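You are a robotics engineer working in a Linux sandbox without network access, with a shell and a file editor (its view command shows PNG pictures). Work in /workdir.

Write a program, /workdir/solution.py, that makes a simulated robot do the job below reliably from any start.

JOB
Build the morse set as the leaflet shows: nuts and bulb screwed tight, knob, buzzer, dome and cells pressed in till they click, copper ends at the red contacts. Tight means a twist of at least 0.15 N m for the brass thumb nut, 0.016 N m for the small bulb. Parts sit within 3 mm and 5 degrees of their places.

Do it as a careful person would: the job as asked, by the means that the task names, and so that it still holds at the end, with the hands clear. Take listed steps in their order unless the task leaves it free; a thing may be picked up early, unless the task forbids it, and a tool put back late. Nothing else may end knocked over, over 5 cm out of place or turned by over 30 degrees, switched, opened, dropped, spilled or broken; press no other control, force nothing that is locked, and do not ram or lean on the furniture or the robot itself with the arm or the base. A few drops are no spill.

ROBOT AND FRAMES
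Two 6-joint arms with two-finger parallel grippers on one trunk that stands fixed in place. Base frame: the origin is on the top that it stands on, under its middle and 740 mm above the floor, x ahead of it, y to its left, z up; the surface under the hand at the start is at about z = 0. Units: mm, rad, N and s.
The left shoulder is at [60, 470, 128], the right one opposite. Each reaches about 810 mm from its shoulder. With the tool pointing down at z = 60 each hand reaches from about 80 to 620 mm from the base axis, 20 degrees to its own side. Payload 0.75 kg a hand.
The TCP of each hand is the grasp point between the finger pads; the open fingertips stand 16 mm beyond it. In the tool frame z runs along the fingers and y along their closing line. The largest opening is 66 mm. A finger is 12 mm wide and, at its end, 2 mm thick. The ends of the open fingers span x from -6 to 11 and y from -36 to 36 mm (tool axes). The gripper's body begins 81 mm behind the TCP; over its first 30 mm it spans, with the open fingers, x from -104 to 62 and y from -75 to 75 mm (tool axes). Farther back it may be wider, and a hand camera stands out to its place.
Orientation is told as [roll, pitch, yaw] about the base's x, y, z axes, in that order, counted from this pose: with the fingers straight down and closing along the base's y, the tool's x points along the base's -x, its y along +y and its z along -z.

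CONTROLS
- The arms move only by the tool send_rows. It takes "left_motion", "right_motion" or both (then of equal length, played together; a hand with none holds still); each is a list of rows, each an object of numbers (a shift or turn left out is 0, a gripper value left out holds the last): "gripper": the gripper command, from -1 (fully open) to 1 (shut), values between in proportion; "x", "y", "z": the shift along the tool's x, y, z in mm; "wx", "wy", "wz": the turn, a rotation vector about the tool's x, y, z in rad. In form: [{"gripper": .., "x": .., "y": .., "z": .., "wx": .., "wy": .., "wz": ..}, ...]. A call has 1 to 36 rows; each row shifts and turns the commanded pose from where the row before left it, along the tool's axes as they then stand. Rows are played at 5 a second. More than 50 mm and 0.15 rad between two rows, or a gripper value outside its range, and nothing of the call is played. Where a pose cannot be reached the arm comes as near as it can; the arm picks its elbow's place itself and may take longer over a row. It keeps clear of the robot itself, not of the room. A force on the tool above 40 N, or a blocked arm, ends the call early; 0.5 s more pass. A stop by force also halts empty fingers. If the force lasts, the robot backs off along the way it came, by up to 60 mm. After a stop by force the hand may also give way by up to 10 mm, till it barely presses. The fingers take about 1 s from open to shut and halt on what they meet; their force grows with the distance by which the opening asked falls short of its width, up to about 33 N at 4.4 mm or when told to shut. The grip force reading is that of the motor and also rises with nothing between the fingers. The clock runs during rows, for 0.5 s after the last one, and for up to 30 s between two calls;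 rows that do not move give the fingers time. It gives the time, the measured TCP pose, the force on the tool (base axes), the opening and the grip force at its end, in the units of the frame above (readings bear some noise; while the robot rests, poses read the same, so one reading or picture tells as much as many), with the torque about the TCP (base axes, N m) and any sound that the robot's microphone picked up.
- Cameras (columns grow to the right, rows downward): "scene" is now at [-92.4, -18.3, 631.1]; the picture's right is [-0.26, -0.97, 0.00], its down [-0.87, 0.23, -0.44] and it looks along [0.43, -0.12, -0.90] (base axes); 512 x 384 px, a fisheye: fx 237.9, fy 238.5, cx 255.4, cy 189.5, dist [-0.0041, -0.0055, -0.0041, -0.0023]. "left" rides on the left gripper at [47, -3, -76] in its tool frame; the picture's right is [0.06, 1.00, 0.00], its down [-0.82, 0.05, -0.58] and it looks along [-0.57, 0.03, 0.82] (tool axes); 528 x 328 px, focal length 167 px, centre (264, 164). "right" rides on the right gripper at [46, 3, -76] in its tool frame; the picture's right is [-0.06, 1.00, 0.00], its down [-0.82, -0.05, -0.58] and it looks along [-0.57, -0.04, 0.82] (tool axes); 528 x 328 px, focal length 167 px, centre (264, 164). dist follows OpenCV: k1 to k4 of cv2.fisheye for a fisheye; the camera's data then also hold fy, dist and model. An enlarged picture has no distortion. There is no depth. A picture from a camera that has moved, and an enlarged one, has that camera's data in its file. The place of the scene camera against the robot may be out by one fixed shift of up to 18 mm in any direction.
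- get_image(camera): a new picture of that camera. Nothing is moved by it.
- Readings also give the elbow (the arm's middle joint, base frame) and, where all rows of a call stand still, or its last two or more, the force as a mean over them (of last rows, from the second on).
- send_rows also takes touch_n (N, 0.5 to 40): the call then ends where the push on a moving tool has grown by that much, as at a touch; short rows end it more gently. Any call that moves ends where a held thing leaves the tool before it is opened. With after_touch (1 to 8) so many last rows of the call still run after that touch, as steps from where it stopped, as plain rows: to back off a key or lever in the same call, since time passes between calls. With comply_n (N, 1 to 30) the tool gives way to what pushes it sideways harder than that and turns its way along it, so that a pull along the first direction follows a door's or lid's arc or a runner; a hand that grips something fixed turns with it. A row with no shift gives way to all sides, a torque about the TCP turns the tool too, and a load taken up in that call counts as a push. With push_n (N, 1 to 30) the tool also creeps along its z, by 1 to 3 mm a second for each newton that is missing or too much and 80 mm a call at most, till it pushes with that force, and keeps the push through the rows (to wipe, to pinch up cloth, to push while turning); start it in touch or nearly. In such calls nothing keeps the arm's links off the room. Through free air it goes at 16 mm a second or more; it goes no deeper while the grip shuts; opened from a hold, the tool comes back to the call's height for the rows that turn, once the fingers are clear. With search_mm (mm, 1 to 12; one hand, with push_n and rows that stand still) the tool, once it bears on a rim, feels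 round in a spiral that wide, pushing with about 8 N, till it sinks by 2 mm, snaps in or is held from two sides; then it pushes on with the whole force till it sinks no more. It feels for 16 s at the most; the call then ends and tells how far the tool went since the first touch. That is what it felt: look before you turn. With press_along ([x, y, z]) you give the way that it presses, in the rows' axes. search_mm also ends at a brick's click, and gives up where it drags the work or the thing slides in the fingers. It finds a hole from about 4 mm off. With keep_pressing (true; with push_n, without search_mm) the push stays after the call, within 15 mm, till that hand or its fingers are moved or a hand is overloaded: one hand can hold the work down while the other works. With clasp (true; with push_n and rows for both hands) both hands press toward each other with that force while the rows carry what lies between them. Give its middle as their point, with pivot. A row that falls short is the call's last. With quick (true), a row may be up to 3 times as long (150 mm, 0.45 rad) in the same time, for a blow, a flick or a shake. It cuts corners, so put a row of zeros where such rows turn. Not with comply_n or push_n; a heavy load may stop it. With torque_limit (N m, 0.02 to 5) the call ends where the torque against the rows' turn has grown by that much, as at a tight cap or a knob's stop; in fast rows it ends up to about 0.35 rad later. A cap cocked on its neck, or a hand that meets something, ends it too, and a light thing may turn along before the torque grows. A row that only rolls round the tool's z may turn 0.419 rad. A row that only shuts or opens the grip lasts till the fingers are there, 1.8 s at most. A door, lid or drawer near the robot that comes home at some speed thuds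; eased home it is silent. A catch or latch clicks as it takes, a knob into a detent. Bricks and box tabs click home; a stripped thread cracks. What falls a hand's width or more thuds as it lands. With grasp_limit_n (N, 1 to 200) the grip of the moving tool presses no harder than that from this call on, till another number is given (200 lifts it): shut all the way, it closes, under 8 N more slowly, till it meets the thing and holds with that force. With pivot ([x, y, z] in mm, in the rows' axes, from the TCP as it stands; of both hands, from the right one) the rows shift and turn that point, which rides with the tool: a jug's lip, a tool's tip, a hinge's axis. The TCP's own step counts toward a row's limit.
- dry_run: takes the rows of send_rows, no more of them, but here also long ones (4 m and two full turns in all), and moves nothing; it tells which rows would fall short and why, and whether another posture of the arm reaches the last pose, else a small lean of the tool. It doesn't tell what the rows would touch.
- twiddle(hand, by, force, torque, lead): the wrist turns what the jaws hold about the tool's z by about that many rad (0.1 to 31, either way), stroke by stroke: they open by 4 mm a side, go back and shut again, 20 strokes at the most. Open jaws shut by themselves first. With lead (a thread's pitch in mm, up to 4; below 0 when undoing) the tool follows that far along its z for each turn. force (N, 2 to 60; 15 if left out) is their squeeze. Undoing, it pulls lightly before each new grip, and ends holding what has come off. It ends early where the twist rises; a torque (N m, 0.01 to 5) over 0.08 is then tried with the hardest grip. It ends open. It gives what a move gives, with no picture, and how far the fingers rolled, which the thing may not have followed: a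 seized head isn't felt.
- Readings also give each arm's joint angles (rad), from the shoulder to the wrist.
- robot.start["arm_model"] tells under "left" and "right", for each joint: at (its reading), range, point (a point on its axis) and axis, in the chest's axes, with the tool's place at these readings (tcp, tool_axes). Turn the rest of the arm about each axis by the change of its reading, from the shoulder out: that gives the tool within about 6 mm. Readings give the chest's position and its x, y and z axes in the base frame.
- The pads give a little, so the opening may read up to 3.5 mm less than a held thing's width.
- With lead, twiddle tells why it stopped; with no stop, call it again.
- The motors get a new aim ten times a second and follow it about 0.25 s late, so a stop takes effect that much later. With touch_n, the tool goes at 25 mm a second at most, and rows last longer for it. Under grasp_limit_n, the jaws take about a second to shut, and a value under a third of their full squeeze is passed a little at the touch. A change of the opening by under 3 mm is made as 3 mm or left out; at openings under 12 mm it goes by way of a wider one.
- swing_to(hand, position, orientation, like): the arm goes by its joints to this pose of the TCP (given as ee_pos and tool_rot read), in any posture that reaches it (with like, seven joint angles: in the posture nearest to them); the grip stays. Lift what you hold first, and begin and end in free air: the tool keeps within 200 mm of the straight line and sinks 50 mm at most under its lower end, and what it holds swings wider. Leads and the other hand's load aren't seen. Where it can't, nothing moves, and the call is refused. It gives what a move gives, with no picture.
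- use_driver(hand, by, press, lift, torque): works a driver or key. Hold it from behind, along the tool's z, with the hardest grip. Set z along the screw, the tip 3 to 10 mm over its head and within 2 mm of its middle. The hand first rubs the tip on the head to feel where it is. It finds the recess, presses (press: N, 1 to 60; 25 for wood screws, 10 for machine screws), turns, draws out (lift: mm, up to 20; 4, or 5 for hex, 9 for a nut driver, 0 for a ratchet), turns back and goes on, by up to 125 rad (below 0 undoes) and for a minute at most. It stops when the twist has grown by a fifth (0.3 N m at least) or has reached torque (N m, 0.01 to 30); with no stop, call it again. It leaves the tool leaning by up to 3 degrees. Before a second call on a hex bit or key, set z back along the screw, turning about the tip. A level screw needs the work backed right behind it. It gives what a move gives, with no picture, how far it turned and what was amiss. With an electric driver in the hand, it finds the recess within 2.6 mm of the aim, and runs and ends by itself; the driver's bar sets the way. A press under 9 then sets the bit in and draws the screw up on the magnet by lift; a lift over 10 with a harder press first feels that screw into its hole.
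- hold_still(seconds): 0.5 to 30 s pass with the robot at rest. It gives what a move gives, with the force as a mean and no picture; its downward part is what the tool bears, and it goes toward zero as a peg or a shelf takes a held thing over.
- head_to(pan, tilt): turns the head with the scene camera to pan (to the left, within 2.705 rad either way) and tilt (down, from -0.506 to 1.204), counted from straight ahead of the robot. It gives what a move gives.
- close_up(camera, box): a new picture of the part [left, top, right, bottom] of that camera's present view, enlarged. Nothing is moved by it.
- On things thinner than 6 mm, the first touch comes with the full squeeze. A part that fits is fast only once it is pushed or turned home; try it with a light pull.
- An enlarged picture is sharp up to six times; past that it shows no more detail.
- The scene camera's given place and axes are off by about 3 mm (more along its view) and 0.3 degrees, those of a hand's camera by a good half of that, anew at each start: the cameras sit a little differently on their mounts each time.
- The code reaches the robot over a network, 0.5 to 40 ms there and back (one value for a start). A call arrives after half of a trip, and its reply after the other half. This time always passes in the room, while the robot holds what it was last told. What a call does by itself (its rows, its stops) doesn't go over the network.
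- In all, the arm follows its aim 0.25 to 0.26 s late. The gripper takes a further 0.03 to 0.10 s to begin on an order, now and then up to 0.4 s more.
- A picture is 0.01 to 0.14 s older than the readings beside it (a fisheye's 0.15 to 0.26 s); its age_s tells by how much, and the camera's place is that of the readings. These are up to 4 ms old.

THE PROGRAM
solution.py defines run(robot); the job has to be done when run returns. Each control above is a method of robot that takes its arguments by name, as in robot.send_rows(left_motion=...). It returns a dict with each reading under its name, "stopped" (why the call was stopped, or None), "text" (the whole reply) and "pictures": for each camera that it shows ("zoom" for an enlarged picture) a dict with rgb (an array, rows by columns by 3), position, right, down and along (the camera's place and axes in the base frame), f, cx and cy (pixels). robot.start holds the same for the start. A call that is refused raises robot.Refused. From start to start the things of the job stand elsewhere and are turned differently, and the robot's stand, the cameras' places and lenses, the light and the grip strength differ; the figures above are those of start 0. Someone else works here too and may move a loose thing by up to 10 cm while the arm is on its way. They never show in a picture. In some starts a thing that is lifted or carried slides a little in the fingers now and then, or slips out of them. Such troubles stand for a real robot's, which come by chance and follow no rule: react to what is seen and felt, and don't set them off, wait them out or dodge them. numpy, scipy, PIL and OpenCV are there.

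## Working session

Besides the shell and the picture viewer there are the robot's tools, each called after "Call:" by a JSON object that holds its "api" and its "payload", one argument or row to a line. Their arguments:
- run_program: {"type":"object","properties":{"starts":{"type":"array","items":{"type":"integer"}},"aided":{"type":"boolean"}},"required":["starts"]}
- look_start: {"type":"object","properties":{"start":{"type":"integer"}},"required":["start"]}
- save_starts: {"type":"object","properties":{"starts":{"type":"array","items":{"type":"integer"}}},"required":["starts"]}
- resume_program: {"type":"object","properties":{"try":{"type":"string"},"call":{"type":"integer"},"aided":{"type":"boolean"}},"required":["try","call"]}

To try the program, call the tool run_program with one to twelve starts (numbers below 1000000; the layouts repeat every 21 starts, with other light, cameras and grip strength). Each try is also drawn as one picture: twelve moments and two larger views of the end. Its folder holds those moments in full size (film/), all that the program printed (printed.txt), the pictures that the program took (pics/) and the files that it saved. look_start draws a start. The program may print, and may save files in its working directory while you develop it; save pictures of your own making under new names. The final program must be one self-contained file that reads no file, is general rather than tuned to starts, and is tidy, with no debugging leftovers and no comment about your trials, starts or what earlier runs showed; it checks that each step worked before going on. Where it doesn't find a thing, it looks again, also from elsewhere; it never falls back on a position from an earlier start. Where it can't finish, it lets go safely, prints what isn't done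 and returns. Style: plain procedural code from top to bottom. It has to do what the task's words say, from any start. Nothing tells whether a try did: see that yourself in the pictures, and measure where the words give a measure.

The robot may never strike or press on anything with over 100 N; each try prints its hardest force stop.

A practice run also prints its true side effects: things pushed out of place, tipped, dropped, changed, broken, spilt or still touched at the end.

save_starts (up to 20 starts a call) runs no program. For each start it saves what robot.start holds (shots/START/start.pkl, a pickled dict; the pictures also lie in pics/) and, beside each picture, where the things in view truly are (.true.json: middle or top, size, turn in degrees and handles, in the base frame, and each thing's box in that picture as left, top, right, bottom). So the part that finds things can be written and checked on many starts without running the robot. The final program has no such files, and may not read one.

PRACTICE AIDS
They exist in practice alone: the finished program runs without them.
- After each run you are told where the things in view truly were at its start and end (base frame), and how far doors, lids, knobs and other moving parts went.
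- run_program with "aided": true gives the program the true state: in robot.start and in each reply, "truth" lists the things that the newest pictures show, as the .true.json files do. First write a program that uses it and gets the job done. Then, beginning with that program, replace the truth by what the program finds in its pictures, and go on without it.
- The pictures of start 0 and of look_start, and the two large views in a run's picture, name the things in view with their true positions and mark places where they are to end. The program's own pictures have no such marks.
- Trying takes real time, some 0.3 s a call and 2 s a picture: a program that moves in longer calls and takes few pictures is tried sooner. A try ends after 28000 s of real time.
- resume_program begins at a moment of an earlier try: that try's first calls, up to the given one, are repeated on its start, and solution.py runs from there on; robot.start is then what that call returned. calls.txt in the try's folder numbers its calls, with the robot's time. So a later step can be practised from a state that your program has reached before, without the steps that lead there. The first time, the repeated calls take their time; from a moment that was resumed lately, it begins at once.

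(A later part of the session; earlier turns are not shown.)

```bash
cd /workdir; cat dev/job.py
```

```text
from plan import *

# ---------------------------------------------------------------- getting ready


def survey(arms, fallen=None, pan=0.0):
    """Finds the board and the loose parts anew, with both arms out of the way; parts of one kind may have fallen."""
    robot, scene = arms[0]['robot'], arms[0]['scene']
    park(arms)
    pictures = scene_pictures(robot, pan)
    for p in pictures: snap('scene', p)  # DEV
    if not find_board(scene, pictures):
        raise Trouble('the board is not in sight')
    wanted = [kind(name) for name in SEATS if name not in scene['fitted']][any(arm['held'] for arm in arms):]
    scene['loose'] = []
    find_parts(scene, pictures, [sort for sort in wanted if sort != fallen], False)
    find_parts(scene, pictures, [sort for sort in wanted if sort == fallen], True)


def calibrate(arm):
    """Learns the arm's errors from views of the board with the hand turned four ways."""
    side, seen = 1 if arm['hand'] == 'left' else -1, 0
    for x, y, z, yaw in ((-40, 0, 20, 0), (-30, 10, 10, -1.4), (-40, 30, 10, 1.2), (20, 20, 2, -2.4)):
        spot = apply(board_pose(arm['scene']['place']), (x * side, y, safe_height(arm) + z))
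        path = route(arm, pointing_down(spot, yaw * side))
        if path is not None:
            follow(arm, path, 66)
            if seen:
                seen += look_at_board(arm, [photograph(arm)], (0.1, 0.05)) is not None
            elif find_mount(arm):
                seen += look_at_board(arm, [photograph(arm)], (0.5, 0.2), 30) is not None
    if seen < 2:
        raise Trouble('the hand does not see the board')
    arm['calibrated'] = True


def take_over(arms, arm):
    park(arms, arm)
    if not arm['calibrated']:
        calibrate(arm)


# ---------------------------------------------------------------- taking a part

SEARCH_SPOTS = [(x, y) for y in (0, 220, -220) for x in (230, 110)] + [(330, 420), (330, -420)]


def go_to_best(arms, spots, opening=66):
    """Takes the hand that gets there best to one of these spots, each a cost and a pose; gives its arm, or None."""
    fingers, around = finger_shape(opening), obstacles(arms[0]['scene'])
    options = [(cost + awkwardness(arm, T, fingers, around, 0, TIGHT), arm, T) for arm in arms for cost, T in spots]
    for cost, arm, T in sorted(options, key=lambda option: option[0]):
        if cost < np.inf and workable(arms, arm, T, 2):
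            take_over(arms, arm)
            travel(arm, T, opening)
            return arm
    return None


def inspect(arms, thing):
    """Looks from two sides at how a part lies that may have fallen; False if it is not there."""
    sort, guess = thing['kind'], thing['pose']
    shape, around = SHAPES[sort], obstacles(arms[0]['scene'], thing)
    size = np.ptp(corners_of(shape, np.eye(4)), axis=0).max()
    views = [(size / 50 * abs(np.cos(turn)) + back / 20,
              pointing_down(middle_of(shape, guess) + (-back, 0, 57 + size / 2), heading(guess) + turn))
             for turn in np.arange(8) * np.pi / 4 for back in (0, 40)]
    arm = go_to_best(arms, views)
    if arm is None:
        return False
    pictures = [photograph(arm, corners_of(shape, guess), 38)]
    middle, hand = middle_of(shape, guess), hand_pose(arm)
    if go_to_best([arm], [(-lean, pose(middle, lean * hand[:3, 1]) @ pose(-middle) @ hand) for lean in (0.5, -0.4)]):
        pictures.append(photograph(arm, corners_of(shape, guess), 38))
    merit, T = recognise(pictures, sort, guess, around, 14, 8)
    import pickle; pickle.dump((pictures, sort, guess, around), open('inspect%d.pkl' % CALLS[0], 'wb'))  # DEV
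    note('INSPECT', sort, merit, middle_of(shape, T), np.degrees(attitude(sort, T)), len(pictures))
    for picture in pictures: snap('inspect', picture, [(shape, T)])  # DEV
    if merit < 0.35:
        return False
    if sort == 'strip':
        T = right_way_round(pictures, T)
    else:
        T = max(T, grounded(sort, T, eye_of(pictures[0]), around), key=lambda U: middle_of(shape, U)[2])
    thing['fallen'] = tilt_of(T) > 0.04
    thing['pose'] = T if thing['fallen'] else pose(T[:3, 3], (0, 0, heading(T)))
    return True


def forget(scene, thing):
    scene['loose'] = [other for other in scene['loose'] if other is not thing]


def seek(arms, sort, thoroughly):
    """A loose part of this kind. One that the head has not shown is sought with the hands' cameras."""
    scene = arms[0]['scene']
    for spot in [None] + SEARCH_SPOTS * thoroughly:
        if spot is not None:
            views = [(0, pointing_down((spot[0] - back, spot[1], 190), yaw)) for yaw in (0, -0.8, 0.8) for back in (30, -30)]
            arm = go_to_best(arms, views)
            if arm is not None:
                field = [(spot[0] + x, spot[1] + y, 0) for x in (-60, 60) for y in (-90, 90)]
                find_parts(scene, [photograph(arm, field, 38)], [sort], True)
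        for thing in sorted(scene['loose'], key=lambda t: np.linalg.norm(t['pose'][:2, 3] - scene['place'][:2])):
            if thing['kind'] == sort:
                if not thing['fallen'] or inspect(arms, thing):
                    return thing
                forget(scene, thing)
    raise Trouble('no %s is in sight' % sort)


def draw_out(arms, thing):
    """Draws a flat-topped part away from a wall that leaves the fingers no room; False if that would not help."""
    shift = roomier_place(arms[0]['scene'], thing)
    if not shift.any():
        return False
    shape = SHAPES[thing['kind']]
    top = np.r_[middle_of(shape, thing['pose'])[:2], corners_of(shape, thing['pose'])[:, 2].max()]
    arm = go_to_best(arms, [(0, pointing_down(top + 36 * UP, yaw) @ pose((-4, 0, 0))) for yaw in (0, -1, 1, -2, 2)], 0)
    if arm is None:
        return False
    pressing = raised(hand_pose(arm), top[2] + 10 - hand_pose(arm)[2, 3])
    note('DRAW', shift)
    move(arm, (pressing, 2), (pose(shift) @ pressing, 2), (pose(shift + 30 * UP) @ pressing, 4))
    thing.update(pose=pose(shift) @ thing['pose'], fallen=True)
    return True


def locate(arm, thing, search):
    """Measures where a loose part lies; tells how far that is from where it was thought to be."""
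    sort, guess = thing['kind'], thing['pose']
    askew = thing['fallen'] or tilt_of(hand_pose(arm), -UP) > 0.1
    height, tilt = (2, 2) if askew else (0.5, 0.3)
    spread = level_scatter(SHAPES[sort], guess, (2 + search, 2 + search, height), (tilt, tilt, 2 + search / 6))
    picture = photograph(arm, corners_of(SHAPES[sort], guess), 8 + 1.2 * search)
    T, share = look_at_part(arm, [picture], sort, guess, spread, obstacles(arm['scene'], thing), search)
    if share < 0.34:
        raise Trouble('the %s is not where it was' % sort)
    step = gap(guess, T) * (1, 1, askew, askew and sort not in ('cell', 'strip'), askew, sort not in ROUND)
    thing['pose'] = nudged(guess, step)
    return np.linalg.norm(step[:3])


def holds(arm):
    return abs(arm['width'] - arm['errand']['grip']['width']) < 3


def check_grip(arm):
    if not holds(arm):
        name, arm['held'] = arm['held'][0], None
        raise Trouble('the %s is not in the fingers' % kind(name))


def measure_held(arm, pictures, around, loosely):
    """Measures how the part sits in the fingers, where it may have slid or tilted."""
    name, held = arm['held']
    tips = pose((3, 0, 16))
    about_tips = carried(inverse(tips) @ held)

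    def fit(tilt, mm, degrees, reaches, penalty):
        guess = hand_pose(arm) @ nudged(tips, (0, 0, 0, 0, tilt, 0)) @ inverse(tips) @ held
        spread = about_tips @ scatter(mm, degrees) @ about_tips.T
        T, share = look_at_part(arm, pictures, name, guess, spread, around, 6 * bool(tilt), reaches)
        return share - penalty, T

    fits, slid = [fit(0, (0.5, 0.25, 0.3), (0.3, 0.4, 0.3), (1, 0.6, 0.5), 0)], ((2, 0.3, 2), (0.4, 4, 0.4), (3, 2, 1, 0.6, 0.6))
    if loosely:
        fits.append(fit(0, *slid, 0.03))
        if max(share for share, _ in fits) < 0.57:
            fits += [fit(tilt, *slid, 0.1) for tilt in (-0.45, -0.3, -0.15, 0.15, 0.3, 0.45)]
    share, T = max(fits, key=lambda found: found[0])
    if share < 0.5:
        raise Trouble('the %s does not sit in the fingers as it should' % kind(name))
    arm['held'] = name, inverse(hand_pose(arm)) @ T
    note('  held', arm['held'][1][:3, 3], np.degrees(Rotation.from_matrix(arm['held'][1][:3, :3] @ DOWN).as_euler('xyz')))


def close_on(arm, name, T):
    """Lowers the open fingers around the part that lies at this pose, and shuts them."""
    grip = arm['errand']['grip']['pose']
    target = T @ grip
    move(arm, (raised(target, 19), 2), (target, 2))
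    home_in(arm, target, 1.2, 1.2, 4)
    if np.hypot(*miss(arm, target)) > 3.6:
        raise Trouble('the fingers do not get down around the %s' % kind(name))
    relax(arm)
    held = inverse(hand_pose(arm)) @ T
    set_fingers(arm, 0, grasp_limit_n=PARTS[kind(name)]['squeeze'])
    held[1, 3] = inverse(grip)[1, 3]
    arm['held'] = name, held
    check_grip(arm)


def fetch(arms, name, attempt):
    """Picks up a loose part of this kind; gives the arm that holds it."""
    thing = seek(arms, kind(name), attempt > 0)
    if name == 'spacer' and draw_out(arms, thing):
        thing = seek(arms, name, True)
    for _ in range(4):
        arm, errand = plan_errand(arms, name, thing, attempt)
        take_over(arms, arm)
        travel(arm, raised(thing['pose'] @ errand['grip']['pose'], 55), 66)
        if locate(arm, thing, 25) < 15:
            break
    else:
        raise Trouble('the %s does not stay put' % kind(name))
    move(arm, (raised(thing['pose'] @ errand['grip']['pose'], 22), 10), opening=errand['grip']['open'])
    locate(arm, thing, 3)
    arm['errand'], arm['clicked'] = errand, False
    arm['scene']['missed'].append(thing['pose'] @ errand['grip']['pose'])
    close_on(arm, name, thing['pose'])
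    forget(arm['scene'], thing)
    here = hand_pose(arm)
    move(arm, (raised(here, 18), 2.5), (raised(here, max(30, safe_height(arm, here) - here[2, 3])), 10))
    check_grip(arm)
    arm['scene']['missed'].clear()
    return arm


# ---------------------------------------------------------------- fitting a part


def sight(arm, seat, loosely=False):
    """Measures the board and the held part; gives the seat's pose."""
    check_grip(arm)
    name, held = arm['held']
    shape, scene = SHAPES[kind(name)], arm['scene']
    both = np.r_[corners_of(shape, hand_pose(arm) @ held), corners_of(shape, board_pose(scene['place']) @ seat)]
    pictures = [photograph(arm), photograph(arm, both)]
    board = track_board(arm, pictures)
    measure_held(arm, pictures, [(assembly(scene), board)], loosely)
    note('  off seat', gap(board @ seat, hand_pose(arm) @ arm['held'][1]) * [1, 1, 1, 57.3, 57.3, 57.3])
    return board @ seat


def holding_at(arm, T, height):
    """The hand's pose that has the held part so far above this pose."""
    return raised(T @ inverse(arm['held'][1]), height)


def sight_pin(arm):
    """Looks past the held knob at the strip, whose holes have some play, and moves the knob's seat onto its pin."""
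    scene, errand, seat = arm['scene'], arm['errand'], SEATS['strip']
    pin = board_pose(scene['place']) @ errand['seat']
    travel(arm, holding_at(arm, pin, 25) @ pose((-16, 0, 0)))
    pictures = [photograph(arm), photograph(arm, corners_of(SHAPES['knob'], pin), 14)]
    board = track_board(arm, pictures)
    about_studs = carried(inverse(SEATS['spacer']) @ seat)
    spread = about_studs @ scatter((0.6, 0.6, 0.3), (0.1, 0.2, 1.0)) @ about_studs.T
    around = [(assembly(scene, 'strip'), board), (SHAPES['knob'], hand_pose(arm) @ arm['held'][1])]
    T, share = look_at_part(arm, pictures, 'strip', board @ seat, spread, around)
    if share > 0.55:
        seat = nudged(seat, gap(board @ seat, T) * (1, 1, 0, 0, 0, 1))
        scene['fitted']['strip'] = placed(SHAPES['strip'], seat, 1.0)
        errand['seat'][:2, 3] = (seat @ inverse(SEATS['strip']) @ SEATS['knob'])[:2, 3]
        note('KNOB SEAT', errand['seat'][:3, 3])


def way_in(sort):
    """The steps into the seat, as shifts along the part and heights.

    A cell first lowers its flat end between the walls, using the room beside its nub, and then slides back."""
    entry, stop = PARTS[sort]['entry'], PARTS[sort]['stop']
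    if sort == 'cell':
        return [[(1, entry + 2.5), (1, 12)], [(-0.4, 11.5), (0, stop)]]
    return [[(0, entry + 2.5), (0, max(entry - 6, stop))]] + [[(0, stop)]] * (entry - 6 > stop)


def lower(arm, goal, steps):
    """Lowers the held part step by step; False if something holds it up."""
    for legs in steps:
        targets = [holding_at(arm, goal @ pose((shift, 0, 0)), height) for shift, height in legs]
        move(arm, *[(target, 1.4) for target in targets])
        if miss(arm, targets[-1])[1] > 3.5:
            return False
    return True


def put_on(arm, name):
    """Brings the held part over its seat and lowers it, each try a little farther aside; gives the seat's pose."""
    errand, steps = arm['errand'], way_in(kind(name))
    if name == 'knob':
        sight_pin(arm)
    seat, hover, stop = errand['seat'], steps[0][0][1] + 3.5, steps[-1][-1][1]
    travel(arm, holding_at(arm, board_pose(arm['scene']['place']) @ seat, hover + 7))
    for _ in range(6):
        aside = pose(rotation=(0, 0, 2.4 * errand['misses']))[:3, 0] * min(1.2, 0.15 * errand['misses'])
        goal = pose(aside) @ sight(arm, seat, True)
        move(arm, (holding_at(arm, goal @ pose((steps[0][0][0], 0, 0)), hover), 1.5))
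        goal = pose(aside) @ sight(arm, seat)
        if lower(arm, goal, steps):
            goal = sight(arm, seat, True)
            off = (hand_pose(arm) @ arm['held'][1] - goal)[:3, 3]
            if np.hypot(*off[:2]) < 2 and off[2] < stop + 2.5:
                return goal
        errand['misses'] += 1
        move(arm, (holding_at(arm, goal, hover + 6), 2.5))
    raise Trouble('the %s does not go on' % kind(name))


def let_go(arm, opening):
    relax(arm)
    set_fingers(arm, opening)
    arm['held'] = None
    move(arm, (hand_pose(arm) @ pose((0, 0, -24)), 4))


def set_down(arm, T):
    """Lays the held part down loosely at this pose. A leaning hand is less exact, so it first sights the board."""
    errand, thing = arm['errand'], arm['errand']['thing']
    spot = inverse(board_pose(arm['scene']['place'])) @ T
    travel(arm, holding_at(arm, T, 16))
    if tilt_of(hand_pose(arm), -UP) > 0.3 and np.hypot(*spot[:2, 3]) < 80:
        T = sight(arm, spot, True)
    plainly = lower(arm, T, [[(0, 6)], [(0, 0.8)]]) and errand['usual']
    let_go(arm, errand['grip']['open'])
    thing.update(relayed=abs(tilt_of(T) - tilt_of(thing['pose'])) < 0.25, fallen=not plainly, pose=T)
    arm['scene']['loose'].append(thing)
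    arm['errand'] = None


def press_home(arm, goal):
    name, target = arm['held'][0], holding_at(arm, goal, 0)
    for force in (5, 10, 16, 22, 28):
        if not arm['clicked']:
            press(arm, target, force)
    if not arm['clicked']:
        arm['held'] = None
        raise Trouble('the %s does not click in' % kind(name))


def look_at_fitted(arm, name, seat, height):
    """The seat's pose, and the step from it to the part (None if unseen), which should stand so high above it."""
    shape, scene = SHAPES[kind(name)], arm['scene']
    above = raised(seat, height)
    pictures = [photograph(arm), photograph(arm, corners_of(shape, board_pose(scene['place']) @ above), 14)]
    board = track_board(arm, pictures, [(shape, above)])
    T, share = look_at_part(arm, pictures, name, board @ above, scatter((1.5, 1.5, 2), 1.5), [(assembly(scene), board)])
    note('  fitted', gap(board @ seat, T) * [1, 1, 1, 57.3, 57.3, 57.3])
    return board @ seat, gap(board @ seat, T) if share > 0.55 else None


# ---------------------------------------------------------------- screwing a part down


def stroke_range(arm):
    """The yaws between which the hand can roll here, from counterclockwise to clockwise."""
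    yaw, limits = yaw_of(hand_pose(arm)), []
    for way in (1, -1):
        for limit in way * np.arange(2.4, -1, -0.4):
            path = [arm['joints'] + arm['spin'] * angle for angle in np.linspace(0, yaw - limit, 8)]
            if abs(path[-1][5]) < 2.9 and dry_run(arm, path):
                limits.append(limit)
                break
    if len(limits) < 2 or limits[0] - limits[1] < 0.7:
        raise Trouble('the hand has no room to turn')
    note('strokes', yaw, limits)
    return limits


def regrip(arm, name, height, yaw, aside):
    """Opens, rolls back, looks, and brings the open fingers around the part again; gives its axis and its height."""
    part = PARTS[kind(name)]
    relax(arm)
    roll(arm, yaw_of(hand_pose(arm)) - yaw, 0.4, part['width'] + 11)
    settle_aim(arm)
    goal, off = look_at_fitted(arm, name, SEATS[name], max(0, height - 0.5))
    if off is None:
        raise Trouble('the %s is not in its place' % kind(name))
    home_in(arm, pointing_down(goal[:3, 3] + (part['tips'] - 0.5) * UP, yaw) @ pose((-aside, 0, -16)), 0.9, 1.3)
    return goal[:3, 3], off[2]


def stroke(arm, angle, rate, axis, home):
    """Shuts the fingers and turns; a little off the axis, which works against the creeping of the light board."""
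    free = roll(arm, angle, rate, 0, axis + np.clip((home - axis) / 6, -0.6, 0.6), torque_limit=0.11)
    note('  stroke', 'twist', twist(arm), free, arm['scene']['place'])
    return free


def tighten(arm, axis, enough):
    """Turns the nut in small steps until the wrist feels enough twist; gives the most that it felt."""
    set_fingers(arm, 0)
    press(arm, hand_pose(arm), 6)
    most = 0
    for _ in range(8):
        if most < enough:
            roll(arm, 0.08, 0.1, about=axis)
            most = max(most, twist(arm))
            note('    twist', twist(arm), arm['width'], arm['reading'][arm['hand'] + '_moment'], arm['reading'][arm['hand'] + '_grip_force'])
    return most


def screw_nut(arm, name, height, first, last, home):
    """Runs the nut down until it resists, then tightens it. Where the fingers keep slipping, less margin has to do."""
    enough = NUT_TWIST + 0.06
    for _ in range(int(70 / (first - last)) + 2):
        axis, height = regrip(arm, name, height, first, 1)
        if stroke(arm, first - last, 0.25 if height > 2.5 else 0.13, axis, home) and twist(arm) < 0.17:
            continue
        axis, height = regrip(arm, name, height, min(first, last + 2), 3.5)
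        felt = tighten(arm, axis, enough) if height < 2.5 else 0
        if felt >= enough:
            return
        if felt > NUT_TWIST:
            enough = max(enough - 0.02, NUT_TWIST)
    raise Trouble('the nut does not get tight')


def screw_bulb(arm, name, height, first, last, home):
    """Turns the bulb with a light grip until it is down and the fingers slide on the glass."""
    heights, stiff = [height], False
    for _ in range(int(40 / (first - last)) + 3):
        axis, height = regrip(arm, name, heights[-1], first, 1.5)
        earlier = heights[max(0, len(heights) - int(np.ceil(3 / (first - last))))]
        if stiff and height < 2.8 and earlier - height < 0.35:
            return
        heights.append(height)
        stiff = not stroke(arm, first - last, 0.25, axis, home) or twist(arm) > BULB_TWIST
    raise Trouble('the bulb does not get tight')


def screw_home(arm, goal):
    name, held = arm['held']
    height = (hand_pose(arm) @ held - goal)[2, 3]
    first, last = stroke_range(arm)
    if height > 3:
        press(arm, holding_at(arm, goal, min(height, PARTS[kind(name)]['stop'])), 2)
        roll(arm, yaw_of(hand_pose(arm)) - last, 0.2, about=goal[:3, 3])
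    arm['held'] = None
    (screw_bulb if name == 'bulb' else screw_nut)(arm, name, height, first, last, goal[:3, 3])


# ---------------------------------------------------------------- the job

ATTEMPTS = 8


def retake(arm, name):
    """Takes hold of a part again that was left on its seat; gives the seat's pose, or None if it is not there."""
    errand, stop = arm['errand'], PARTS[kind(name)]['stop']
    above = raised(board_pose(arm['scene']['place']) @ errand['seat'] @ errand['grip']['pose'], stop + 22)
    travel(arm, above, errand['grip']['open'])
    for height in (0, stop):
        goal, off = look_at_fitted(arm, name, errand['seat'], height)
        if off is not None and np.hypot(*off[:2]) < 2.5 and np.abs(off[3:]).max() < 0.07:
            close_on(arm, name, goal @ pose(off[:3]))
            return goal
    arm['errand'] = None
    return None


def leave_standing(arms, arm, name):
    """Lets go of a part on its seat, for a hand to take it again from straight above."""
    thing = {'kind': kind(name), 'pose': hand_pose(arm) @ arm['held'][1]}
    let_go(arm, arm['errand']['grip']['open'])
    arm['errand'] = None
    arm, errand = plan_errand(arms, name, thing, 0)
    take_over(arms, arm)
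    arm['errand'] = errand


def bring(arms, name, attempt):
    """Gets the part onto its seat, by way of a waiting place if need be; gives the arm that holds it, and the seat."""
    for _ in range(7):
        arm = next((arm for arm in arms if arm['errand']), None) or fetch(arms, name, attempt)
        if arm['held'] and not arm['errand']['direct']:
            set_down(arm, board_pose(arm['scene']['place']) @ arm['errand']['seat'])
            continue
        goal = put_on(arm, name) if arm['held'] else retake(arm, name)
        if goal is not None:
            if PARTS[kind(name)]['fix'] != 'screw' or tilt_of(hand_pose(arm), -UP) < 0.12:
                return arm, goal
            leave_standing(arms, arm, name)
    raise Trouble('no hand can bring the %s to its place' % kind(name))


def fit_part(arms, name, attempt):
    part, scene = PARTS[kind(name)], arms[0]['scene']
    arm, goal = bring(arms, name, attempt)
    if part['fix'] == 'press':
        press_home(arm, goal)
    if part['fix'] == 'screw':
        screw_home(arm, goal)
    let_go(arm, part['open'])
    seat = arm['errand']['seat']
    _, off = look_at_fitted(arm, name, seat, 0)
    if off is None or np.hypot(*off[:2]) > 2.9 or abs(off[2]) > 4.5 or np.abs(off[3:]).max() > 0.08:
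        raise Trouble('the %s does not sit right' % kind(name))
    scene['fitted'][name], arm['errand'] = placed(SHAPES[kind(name)], seat, 0.4), None
    scene['loose'] = [t for t in scene['loose'] if np.linalg.norm((t['pose'] - goal)[:2, 3]) > 15]


def back_off(arms, patience):
    """Frees the hands after a trouble. A held part stays in the fingers, unless it has had too many setbacks."""
    for arm in arms:
        after_stop(arm)
        if arm['held'] and holds(arm):
            arm['errand']['setbacks'] += 1
            if arm['errand']['setbacks'] > patience:
                set_down(arm, arm['errand']['thing']['pose'])
            continue
        arm['held'] = None
        if arm['errand'] and not arm['errand']['direct']:
            arm['errand'] = None
        if hand_pose(arm)[2, 3] < safe_height(arm):
            let_go(arm, min(66, arm['width'] + 14))


def run(robot):
    scene = {'place': np.array([170.0, 0, -np.pi / 2]), 'leaflet': pose((400, 0, 0)), 'trays': [], 'loose': [],
             'fitted': {}, 'missed': []}
    arms = [new_arm(robot, hand, scene) for hand in HANDS]
    build(arms)


def build(arms):
    scene = arms[0]['scene']
    for name in SEATS:
        if name in scene['fitted']: continue  # DEV
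        dump(arms, name)  # DEV
        for attempt in range(ATTEMPTS):
            try:
                if attempt:
                    back_off(arms, 2)
                    survey(arms, kind(name), 0.2 * (attempt % 3 - 1))
                elif not scene['loose']:
                    survey(arms)
                fit_part(arms, name, attempt)
                break
            except (Trouble, arms[0]['robot'].Refused, np.linalg.LinAlgError) as trouble:
                print('%s: %s' % (name, trouble))
                note('TROUBLE', name, trouble, 'call', CALLS[0])
        else:
            break
    finish(arms)


def finish(arms):
    """Lets go, takes the hands away, and tells what is left to do."""
    try:
        back_off(arms, 0)
        park(arms)
    except Trouble as trouble:
        print('The hands are not parked: %s' % trouble)
    left = [name for name in SEATS if name not in arms[0]['scene']['fitted']]
    print('Not done: ' + ', '.join(left) if left else 'The morse set is built.')


# DEV
def dump(arms, tag):
    import pickle
    pickle.dump([{k: v for k, v in a.items() if k not in ('robot', 'reading')} | {'calls': CALLS[0]} for a in arms], open(tag.replace(' ', '') + '.pkl', 'wb'))
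    note('STEP', tag, 'call', CALLS[0], 'time', arms[0]['reading']['time'], arms[1]['reading']['time'])
def load(robot, path):
    import pickle
    arms = pickle.load(open(path, 'rb'))
    for a in arms: a['robot'] = robot; a['reading'] = {'time': 0}; a.setdefault('errand', None)
    CALLS[0] = arms[0].get('calls', 88)
    sc = arms[0]['scene']
    sc['trays'] = [(KEY_TRAY if len(t) == len(KEY_TRAY) else LAMP_TRAY, T) for t, T in sc['trays']]
    sc.setdefault('missed', [])
    for t in sc['loose']: t.setdefault('fallen', False)
    return arms
# END
```

```bash
cd /workdir; cat dev/plan.py; cat dev/shapes.py
```

```text
from find import *

# ---------------------------------------------------------------- choosing grips and ways

RELAY = (12, -14)  # a free spot on the board, where a part can wait for the other hand or for a better grip
# Grades of ease: the least bend of the elbow (rad); the least room from the robot's own body and from other things;
# and the play of the open fingers around a part in an unusual grip (mm).
EASY, FAIR, TIGHT, CRAMPED = (dict(zip(('elbow', 'margin', 'room', 'play'), grade))
                              for grade in ((0.85, 18, 1, 11), (0.8, 6, 1, 11), (0, 2, 1, 11), (0, 2, -2, 6)))


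def yaw_of(hand):
    return heading(hand @ pose(rotation=DOWN))


def safe_height(arm, *poses):
    """The height at which the hand and its load, which may droop, pass over everything: upright or turned like these."""
    highest = max(42, *(corners_of(*body)[:, 2].max() for body in obstacles(arm['scene']) if body[0] is not LEAFLET))
    corners, droop = np.r_[corners_of(GRIPPER_BODY, np.eye(4)), [(0, 0, 16)]], 0.08
    if arm['held']:
        load = SHAPES[kind(arm['held'][0])], arm['held'][1]
        corners, droop = np.r_[corners, corners_of(*load)], max(droop, np.hypot(*middle_of(*load)[:2]) / 350)
    hanging = np.concatenate([corners @ turn.T for turn in [DOWN, *(T[:3, :3] for T in poses)]])
    return highest + 16 - (hanging[:, 2] - droop * np.linalg.norm(hanging[:, :2], axis=1)).min()


def dry_run(arm, path):
    """Whether the robot can follow these joint angles without meeting itself."""
    some = np.linspace(0, len(path) - 1, min(len(path), 30)).round().astype(int)
    poses = [arm['sent']] + [forward(arm, aim_for(path[k]))[0] for k in some]
    rows = [as_row(gap(a, b)) for a, b in zip(poses, poses[1:])]
    CALLS[0] += 1  # DEV
    try:
        text = arm['robot'].dry_run(**{arm['hand'] + '_motion': rows})['text']
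    except arm['robot'].Refused as refusal:
        note('dry run refused', refusal)
        return False
    if 'fall short' in text: note('   dry run', text[:300].replace('\n', ' '))  # DEV
    return 'fall short' not in text


def route(arm, target, spare=0, then=()):
    """Joint angles up to a safe height, across and down to the target, and on through the poses of then; or None."""
    here = hand_pose(arm)
    height = safe_height(arm, here, target) + spare
    start, end = (raised(T, max(0, height - T[2, 3])) for T in (here, target))
    if np.linalg.norm(here[:2, 3] - target[:2, 3]) < 25 and np.abs(gap(here, target)[3:]).max() < 0.3:
        ways = [[(raised(here, max(0, target[2, 3] - here[2, 3])), 12)]]
    else:
        middle = (start[:3, 3] + end[:3, 3]) / 2
        out = np.r_[max(middle[0], 200), middle[1:]]
        ways = [[(start, 12)] + [(T, 35) for T in [*way, end]]
                for way in ([], [pointing_down(out)], [pose(out, start[:3, :3]), pose(out, end[:3, :3])])]
        ways.append([(raised(here, 12), 6), (pointing_down(out, yaw_of(here)), 20), (end, 35)])
    for way in ways:
        stops = way + [(target, 10)]
        legs = [leg for leg, last in zip(stops, [(here,)] + stops) if np.abs(gap(last[0], leg[0])).max() > 1e-3]
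        try:
            path = path_through(arm, arm['joints'], legs or [(target, 2)])
            more = [joint_path(arm, path[-1], T, 30)[-1] for T in then]
        except Trouble:
            continue
        if dry_run(arm, path[::len(path) // 20 + 1] + path[-1:] + more):
            return path
    return None


def travel(arm, target, opening=None):
    settle_aim(arm)
    path = route(arm, target)
    if path is None:
        raise Trouble('there is no way there')
    follow(arm, path, opening)


def park(arms, apart_from=None):
    for arm in arms:
        spot = pointing_down((290, 480 if arm['hand'] == 'left' else -480, 230))
        if arm is not apart_from and np.linalg.norm(hand_pose(arm)[:3, 3] - spot[:3, 3]) > 30:
            travel(arm, spot)


def awkwardness(arm, T, fingers, around, preferred, ease):
    """How poorly this pose suits the hand; infinite where it is out of reach, too cramped, or has failed twice."""
    room = clearance([(fingers + GRIPPER_BODY, T)], around)
    misses = sum((np.abs(gap(T, U)) < (6, 6, 2, 0.3, 0.3, 0.3)).all() for U in arm['scene']['missed'])
    if room < ease['room'] or misses > 1:
        return np.inf
    poses = T, raised(T, max(0, safe_height(arm, T) + 12 - T[2, 3]))
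    joints = [joints_for(arm, U) for U in poses]
    if joints[0][2] < ease['elbow'] or not all(within_reach(arm, U, q, 0.05) and q[4] > 0.3 for U, q in zip(poses, joints)):
        return np.inf
    yaw = np.angle(np.exp(1j * (yaw_of(T) - preferred)))
    return abs(yaw) + 4 * tilt_of(T, -UP) ** 2 + 0.4 * max(0, 7 - room) + 3 * max(0, 0.9 - joints[0][2]) + 2 * misses


def workable(arms, arm, T, margin):
    """Whether the hand can get to this pose, with this much room around it. The other arm is parked for it."""
    park(arms, arm)
    around = [pose(margin * np.array(way)) @ T for way in ((1, 0, -0.5), (0, 1, -0.5), (-1, 0, -0.5), (0, -1, -0.5))]
    return route(arm, raised(T, 30), 12, around) is not None


def grips_for(sort, usual, play):
    """Ways to hold a part: the hand's pose in the part's frame, the part's width there, the opening, and a risk."""
    part, grips = PARTS[sort], []
    listed = [((part['along'], 0, part['tips'] + 3), 0, 0, part['width'])] + OTHER_GRIPS[sort] * (not usual)
    for rank, (point, about_x, about_z, width) in enumerate(listed):
        for flip in (0, 180)[:1 + (part['alike'] == 1 or about_x != 0)]:
            for pitch in [0] if usual or about_x else range(-180, 180, 10) if sort in ROUND else range(-50, 51, 25):
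                turn = Rotation.from_euler('XZY', (about_x, about_z + flip, pitch), degrees=True).as_matrix()
                grips.append({'pose': pose(point, turn @ DOWN) @ pose((-part['aside'], 0, -13)), 'width': width,
                              'open': part['open'] if usual else width + play, 'risk': 0.2 * rank})
    return grips


def ways_to_lie(sort, poses, grip):
    """The like poses of a part in which this grip is from above; on a curved side it must also close level."""
    count, axis = (12, np.array([1, 0, 0])) if sort == 'cell' else (PARTS[sort]['alike'], UP)
    ways = [T @ pose(rotation=axis * 2 * np.pi * k / count) for T in poses for k in range(count)]
    return [T for T in ways if tilt_of(T @ grip['pose'], -UP) < 1.1 and (count < 12 or abs((T @ grip['pose'])[2, 1]) < 0.2)]


def roomier_place(scene, thing):
    """The shift along its flat ground after which a part has most room for the fingers; zero if it has enough."""
    sort, T, around = thing['kind'], thing['pose'], obstacles(scene, thing)
    corners, middle = corners_of(SHAPES[sort], T), middle_of(SHAPES[sort], T)
    footprint = middle + 0.85 * (apply(T, SHAPES[sort][0]['points'][::4]) - middle)
    hands = [(finger_shape(grip['open'], grip['width'] + 2), U @ grip['pose']) for grip in grips_for(sort, False, TIGHT['play'])
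             for U in ways_to_lie(sort, [T], grip) if tilt_of(U @ grip['pose'], -UP) < 0.1]

    def room(shift):
        return max((clearance([(fingers, pose(shift) @ hand)], around) for fingers, hand in hands), default=np.inf)

    def level(shift):
        way = np.concatenate([footprint + part * shift for part in (0.25, 0.5, 0.75, 1)])
        return np.abs(from_above(around, way[:, :2])[0] - corners[:, 2].min()).max() < 2.5

    shifts = [apply(pose(rotation=heading(T) * UP), (x, y, 0)) for x in range(-60, 61, 20) for y in range(-16, 17, 4)]
    options = [np.zeros(3), *filter(level, shifts if room(np.zeros(3)) < TIGHT['room'] else [])]
    return max(options, key=lambda shift: min(room(shift), 4) - np.linalg.norm(shift) / 40)


def plan_transfer(arms, thing, goals, usual, preferred, ease):
    """The best way to take the thing to one of the goals: an arm, its grip, and the poses at both ends; or None."""
    sort, options = thing['kind'], []
    around = obstacles(arms[0]['scene'], thing)
    for grip in grips_for(sort, usual, ease['play']):
        fingers = finger_shape(grip['open'], grip['width'] + 2)
        ways = [ways_to_lie(sort, poses, grip) for poses in ([thing['pose']], goals)]
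        for arm in arms if all(ways) else []:
            ends = []
            for poses, yaw in zip(ways, (preferred, PARTS[sort]['yaw'])):
                if all(ends):
                    costs = [(awkwardness(arm, T @ grip['pose'], fingers, around, yaw, ease), T) for T in poses]
                    ends.append(sorted((cost for cost in costs if cost[0] < np.inf), key=lambda cost: cost[0]))
            if all(ends):
                options.append((grip['risk'] + ends[0][0][0] + ends[1][0][0], arm, grip, ends))
    for _, arm, grip, ends in sorted(options, key=lambda option: option[0])[:12]:
        chosen = [next((T for _, T in end if workable(arms, arm, T @ grip['pose'], ease['margin'])), None) for end in ends]
        if all(T is not None for T in chosen):
            return arm, grip, *chosen
    return None


def waiting_places(arms, thing, tilt):
    """The poses in which a part can be let go, tilted so far, to wait. A lying one gets its top toward a shoulder."""
    sort, scene = thing['kind'], arms[0]['scene']
    if sort == 'strip':
        rests = [T @ pose((0, 40, STRIP_REST)) for tray, T in scene['trays'] if tray is KEY_TRAY]
        return [turned(T, np.pi * (T[:3, 0] @ thing['pose'][:3, 0] < 0)) for T in rests]
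    spot, around, places = apply(board_pose(scene['place']), (*RELAY, BOARD_TOP)), obstacles(scene, thing), []
    for turn in scene['place'][2] + np.radians(np.arange(0, 360, 30) if tilt or sort not in ROUND else [0]):
        T = posed(sort, spot, (turn, tilt, 0) if sort in ROUND else (turn, 0, tilt))
        T = raised(T, BOARD_TOP - corners_of(SHAPES[sort], T)[:, 2].min())
        handy = tilt < 0.9 or any(unit(arm['points'][0] - spot) @ T[:3, 2] > 0.6 * np.sin(tilt) for arm in arms)
        if handy and clearance([(SHAPES[sort], raised(T, 1))], around) > 0:
            places.append(T)
    return places


def plan_errand(arms, name, thing, attempt):
    """Chooses an arm and a grip that take the thing to its seat, or else to a place where it lies better."""
    scene, sort = arms[0]['scene'], thing['kind']
    board, tilt = board_pose(scene['place']), tilt_of(thing['pose'])
    # The goal (None for the seat, else the tilt in which it is to wait), whether the grip is the usual one, the ease.
    choices = [(None, True, EASY), (None, True, FAIR), (0, True, FAIR), (None, True, TIGHT), (0, False, FAIR), (0, False, TIGHT)]
    choices += [(tilt - less, False, TIGHT) for less in np.radians([90, 70, 40, 0]) if tilt - less > 0.25 and sort != 'strip']
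    choices.append((tilt * (tilt > 0.6), False, CRAMPED))
    if sort == 'strip' and all(np.hypot(*gap(T, thing['pose'])[1:3]) > 6 for T in waiting_places(arms, thing, 0)):
        choices.sort(key=lambda choice: choice[0] is None)  # only on its rests is the strip sure to lie level
    for goal, usual, ease in choices:
        direct = goal is None or (goal == 0 and sort == 'bulb')
        if not direct and thing.get('relayed') and abs(goal - tilt) < 0.25:
            continue
        goals = [board @ SEATS[name]] if direct else waiting_places(arms, thing, goal)
        plan = plan_transfer(arms, thing, goals, usual, 1.1 * attempt, ease)
        if plan:
            arm, grip, thing['pose'], end = plan
            note('PLAN', name, arm['hand'], 'direct' if direct else 'relay %d' % np.degrees(goal), usual, ease['margin'], 'yaw', np.degrees([yaw_of(T @ grip['pose']) for T in plan[2:]]), 'tilt', np.degrees([tilt_of(T @ grip['pose'], -UP) for T in plan[2:]]), 'grip', apply(grip['pose'], (PARTS[sort]['aside'], 0, 13)), grip['width'])
            return arm, {'thing': thing, 'grip': grip, 'seat': inverse(board) @ end, 'direct': direct, 'usual': usual,
                         'setbacks': 0, 'misses': 0}
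    raise Trouble('no hand can take the %s where it lies' % sort)
from vis import *

# ---------------------------------------------------------------- the kit (mm; the board's x runs right, y ahead)

BOARD_TOP, TRAY_FLOOR, STRIP_REST = 18.0, 4.0, 16.0
STUDS = [(-95, -55), (-40, -55)]
POST, RING, SOCKET = (85, -55), (28, 40), (92, 40)
HOLDERS = [(-92, 35), (-34, 35)]


def board_shape():
    top = BOARD_TOP
    shape = [box('wood', (-124.2, 124.2), (-84.15, 84.15), (0, top - 0.5), trust=0.3),
             box('wood', (-123.2, 123.2), (-83.2, 83.2), (1, top), trust=0),
             lathe('brass', [(4.86, top), (4.86, 26.8), (4.06, 27.6)], POST, 20),
             lathe('white', [(18.9, top), (18.9, 24.05)], RING), disc('any', 15.32, 24.05, RING),
             lathe('white', [(19.87, top), (19.87, 21.8)], SOCKET),
             lathe('brass', [(11.55, 21.8), (11.55, 30.3)], SOCKET, creases=True), disc('any', 5.08, 30.3, SOCKET)]
    shape += [lathe('brass', [(2.87, top), (2.87, 36.85), (2.07, 37.65)], stud, 20) for stud in STUDS]
    for x, y in HOLDERS:
        floor, paint = 21.25, (21.25, 21.35)
        shape += [box('dark', (x - 16.3, x + 16.3), (y - 28.75, y + 28.75), (top, floor), trust=0.5),
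                  box('white', (x - 8.57, x + 8.57), (y + 11.35, y + 15.55), paint),
                  box('white', (x - 2.1, x + 2.1), (y + 4.88, y + 22.02), paint),
                  box('white', (x - 7.37, x + 7.37), (y - 14.65, y - 10.9), paint)]
        for side, end in ((-1, 'dark'), (1, 'red')):
            shape += [box('dark', (x + side * 13.65, x + side * 16.38), (y - 28.65, y + 28.65), (floor, 28.4), trust=0.5),
                      box(end, (x - 12.6, x + 12.6), (y + side * 25.9, y + side * 28.8), (floor, 38.8), trust=0.5)]
    for material, path in [('dark', [(-98, 6), (-113, -8), (-116, -30), (-112, -47)]),
                           ('dark', [(-63.9, 62), (-62.2, 9)]),
                           ('red', [(-9, 73.9), (24, 72.2)]), ('red', [(29, 72), (88, 73.9)]),
                           ('red', [(28, 60), (27.9, 69)]), ('red', [(92, 61), (91.9, 70)]),
                           ('green', [(43.5, 29.4), (58, 12), (60, -30), (81.5, -51.5)]),
                           ('green', [(75.4, 29), (66, 12), (61, -6.1)])]:
        shape += wire(material, path, top + 0.78, 0.72)
    return shape


def tray_shape(x, y):
    shape = [box('grey', (-x, x), (-y, y), (0, TRAY_FLOOR))]
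    for side in (-1, 1):
        shape += [box('grey', (-x, x), (side * y, side * (y - 3)), (TRAY_FLOOR, 13)),
                  box('grey', (side * x, side * (x - 3)), (-y, y), (TRAY_FLOOR, 13))]
    return shape


def finger_shape(*openings):
    """Both fingers in the tool's frame, as they pass through these openings: wedges, and roots that only hide things."""
    wedge = [(x, y, 16) for x in (-1.1, 8.9) for y in (-0.08, 1.4)] + [(x, y, -24) for x in (-15.6, 17) for y in (4, 18.8)]
    root = [(x, y, z) for x, z, inner, outer in [(-17, -24, 4, 19), (18, -24, 4, 19), (-29, -52, 6, 27), (25, -36, 5, 26),
                                                 (32, -48, 5, 25), (32, -58, 5, 25), (20, -74, 6, 25), (-20, -74, 6, 25)]
            for y in (inner, outer)]
    return [solid(material, [(x, side * (y + opening / 2), z) for opening in openings for x, y, z in corners], trust=trust)
            for side in (-1, 1) for material, corners, trust in (('dark', wedge, 1), ('any', root, 0))]


def lying(material, profile, **options):
    """A turned solid about the x axis; the profile lists (radius, x)."""
    return solid(material, [(x, r * np.cos(a), r * np.sin(a)) for r, x in profile for a in np.arange(40) * np.pi / 20],
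                 **options)


BOARD = board_shape()
UNDER_BOARD = [box('table', (-135, 135), (-95, 95), (-1, 0), trust=0)]
TABLE_TOP = [box('table', (-1000, 1000), (-1000, 1000), (-50, 0), trust=0)]
KEY_TRAY = tray_shape(134, 84) + [box('grey', (x - 4, x + 4), ys, (TRAY_FLOOR, top), trust=0) for x in (-60, 60)
                                  for ys, top in (((22, 25), 19), ((25, 55), STRIP_REST), ((55, 58), 19))]
LAMP_TRAY = (tray_shape(109, 84) + [box('grey', (30, 70), (y - 1.5, y + 1.5), (TRAY_FLOOR, 11), trust=0) for y in (-50, -20, 20, 50)]
             + [lathe('grey', [(1.6, TRAY_FLOOR), (1.6, 13)], (7.6 * np.cos(a) - 70, 7.6 * np.sin(a)), 6, trust=0)
                for a in np.arange(10) * np.pi / 5])
GRIPPER_BODY = [box('any', (-104, 62), (-75, 75), (-130, -81), trust=0), box('any', (-50, 50), (-50, 50), (-240, -130), trust=0)]
ROBOT_FEET = [((0, 0), 45)] + [((x, y), radius) for x, radius in ((60, 120), (-40, 70)) for y in (-470, 470)]
LEAFLET = [solid('any', [(x, y, z) for x, z in ((0, 0), (134, 265), (193, 0)) for y in (-300, 300)], trust=0)]
LEAFLET_FOOT = [box('grey', (0, 24), (-210, 210), (0, 1)), box('table', (-14, 0), (-210, 210), (0, 1))]
SHAPES = {
    'spacer': [box('dark', (-42.35, 42.35), (-10.95, 10.95), (0, 11.9), creases=True)]
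              + [disc('black', 3.65, 11.9, (x, 0), sides=24) for x in (-27.5, 27.5)],
    'strip': [box('brass', (-104.8, 104.8), (-9.7, 9.7), (0.3, 1)),
              lathe('brass', [(2.7, 1), (2.7, 9.4), (2.1, 10)], (90, 0), 20, creases=True)]
             + [disc('any', 3.68, 1, (x, 0), sides=24, trust=3) for x in (-90, -35)],
    'nut': [lathe('brass', [(12.25, 4.5), (12.22, 14.5)], creases=True), disc('black', 2.95, 14.5, sides=24),
            lathe('brass', [(7.3, 0.1), (7.3, 4.5)], sides=24), disc('any', 7.4, 0.03), disc('black', 3.05, 0, sides=24)],
    'knob': [lathe('dark', [(9.85, 0), (9.85, 1.5), (7.5, 6)], trust=0.3, creases=True), disc('black', 3, 0, sides=24),
             lathe('dark', [(7.5, 6), (7.5, 11)], sides=24, trust=0.3), disc('dark', 13.62, 21.2, trust=2),
             lathe('dark', [(13.2, 10.4), (14.85, 12), (14.85, 19), (13.5, 21.1)], trust=0.15)],
    'buzzer': [lathe('dark', [(14.92, 0), (14.92, 18.5), (13.75, 19.6)]), disc('white', 11.03, 19.6),
               disc('dark', 9.4, 19.63), disc('brass', 3.2, 19.66, sides=20)],
    'bulb': [lathe('glass', [(4.8, 13), (6.55, 15), (6.55, 26.3), (6, 27.5), (3, 30)], sides=24),
             disc('any', 3.05, 30, sides=24, trust=0.4),
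             lathe('any', [(2, 0), (4.5, 2.4), (4.5, 13)], sides=24, trust=0.3)],
    'dome': [lathe('red', [(14.66, 0), (14.66, 28.3), (13.6, 32.3), (10.9, 35.2), (6, 37.5), (2, 38)])],
    'cell': [lying('blue', [(12.2, -24.4), (12.88, -23.7), (12.88, 10.7)]),
             lying('copper', [(12.88, 10.7), (12.88, 22.35), (12.2, 23.05)]),
             lying('grey', [(3.3, 23.05), (3.3, 25.2)], trust=0.3), lying('grey', [(9.1, -24.45), (9.1, -24.4)], trust=0)]}


# Where each part belongs on the board, in the leaflet's order.
SEATS = {'spacer': pose((-67.5, -55, BOARD_TOP)), 'strip': pose((-5, -55, 30)),
         'nut 1': pose((*STUDS[0], 31)), 'nut 2': pose((*STUDS[1], 31)), 'knob': pose((*POST, 31)),
         'buzzer': pose((*RING, BOARD_TOP)), 'bulb': pose((*SOCKET, 21.8)), 'dome': pose((*SOCKET, 21.8)),
         'cell 1': pose((*HOLDERS[0], 34.1), (0, 0, np.pi / 2)), 'cell 2': pose((*HOLDERS[1], 34.1), (0, 0, np.pi / 2))}

# alike: in how many turns it looks the same; turn step: of the search for it (degrees);
# tips, along: where the fingertips take it; aside: from the hand's roll axis; open, width, squeeze: the fingers;
# entry, stop: how far above its seat it first meets the board, and where it comes to bear; fix: what makes it fast;
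# yaw: how the hand is best turned over the seat.
COLUMNS = ('alike', 'turn step', 'tips', 'along', 'aside', 'open', 'width', 'squeeze', 'entry', 'stop', 'fix', 'yaw')
PARTS = {sort: dict(zip(COLUMNS, values)) for sort, values in {
    'spacer': (2, 10, 3, 0, 3.5, 44, 20.8, 200, 19.7, 0, None, 0),
    'strip': (1, 3, -7, -6, 3.5, 40, 18.9, 200, 7.7, 0, None, 0),
    'nut': (12, 360, 6.5, 0, 1.5, 40, 24.1, 200, 6.7, 5.5, 'screw', 1),
    'knob': (12, 360, 12.5, 0, 3, 46, 28.5, 200, 9, 2, 'press', -1),
    'buzzer': (12, 360, 9, 0, 3, 46, 28.5, 200, 6, 1.5, 'press', 0),
    'bulb': (12, 360, 18, 0, 1.5, 30, 12.2, 13, 8.5, 5.5, 'screw', 1),
    'dome': (12, 360, 18, 0, 3, 46, 28.2, 200, 30, 2, 'press', 0),
    'cell': (1, 15, -2.5, 0, 2.5, 42, 24.5, 200, 17.6, 8.5, 'press', 0)}.items()}
ROUND = ('nut', 'knob', 'buzzer', 'bulb', 'dome')
# Further grips, the safer ones first, for a part that lies awkwardly: the point between the pads, the hand's turns
# about the part's x and z (degrees), and the part's width there.
OTHER_GRIPS = {'spacer': [((x, y, z), turn, 0, width) for x in (0, -20, 20, -34, 34)
                          for y, z, turn, width in ((0, 9, 0, 20.8), (3, 6, -90, 11))] + [((0, 0, 12.5), 0, 0, 20.8)],
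               'strip': [((x, 0, z), 0, 0, 18.9) for z in (-4, -1.5, 0.5) for x in (-6, 25, -30, 55, -60)]
                        + [((90, 0, 5), 0, 90, 4.5)],
               'cell': [((x, 0, z), 0, 0, 24) for z in (0.5, 7) for x in (0, -12, 12)] + [((0, 0, 3), 0, 90, 48.5)],
               'nut': [((0, 0, 6), 0, 0, 24.1), ((0, 0, 7), 90, 0, 14)],
               'knob': [((0, 0, 13), 0, 0, 28.5), ((0, 0, 10.6), 90, 0, 20.5)],
               'buzzer': [((0, 0, 10), 90, 0, 19)], 'bulb': [((0, 0, 8), 0, 0, 10.5)], 'dome': [((0, 0, z), 0, 0, 28.2) for z in (7, 14)]}
# How a part may lie once it has fallen, as heading, pitch and roll (degrees).
ANY_TILT = [(turn, tilt, 0) for tilt, step in ((0, 360), (30, 45), (60, 30), (90, 20), (120, 30), (150, 45), (180, 360))
            for turn in range(0, 360, step)]
TUMBLES = {'spacer': [(turn, tilt, roll) for turn in (-8, 0, 8) for tilt in (-20, 0, 20) for roll in (-25, 0, 25, 90)],
           'strip': [(turn, tilt, roll) for turn in (0, 180) for tilt in (-7, 0, 7) for roll in (-50, -25, 0, 25, 50)],
           'cell': [(turn + end, tilt, 0) for turn in (-12, 0, 12) for end in (0, 180) for tilt in (-20, 0, 20, 90)]
                   + [(0, -90, 0)]}
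# The pitches and rolls (degrees) in which a part is at rest on a flat top.
STANCES = {'spacer': [(0, 0), (0, 90)], 'strip': [(0, 0)], 'nut': [(0, 0), (41, 0), (90, 0), (180, 0)],
           'knob': [(0, 0), (61, 0), (90, 0), (180, 0)], 'buzzer': [(0, 0), (90, 0), (180, 0)],
           'bulb': [(0, 0), (90, 0), (180, 0)], 'dome': [(0, 0), (90, 0)], 'cell': [(0, 0), (90, 0), (-90, 0)]}
NUT_TWIST, BULB_TWIST = 0.2, 0.07  # the least twist of the wrist (N m), its own friction included, that shows them to be tight
```

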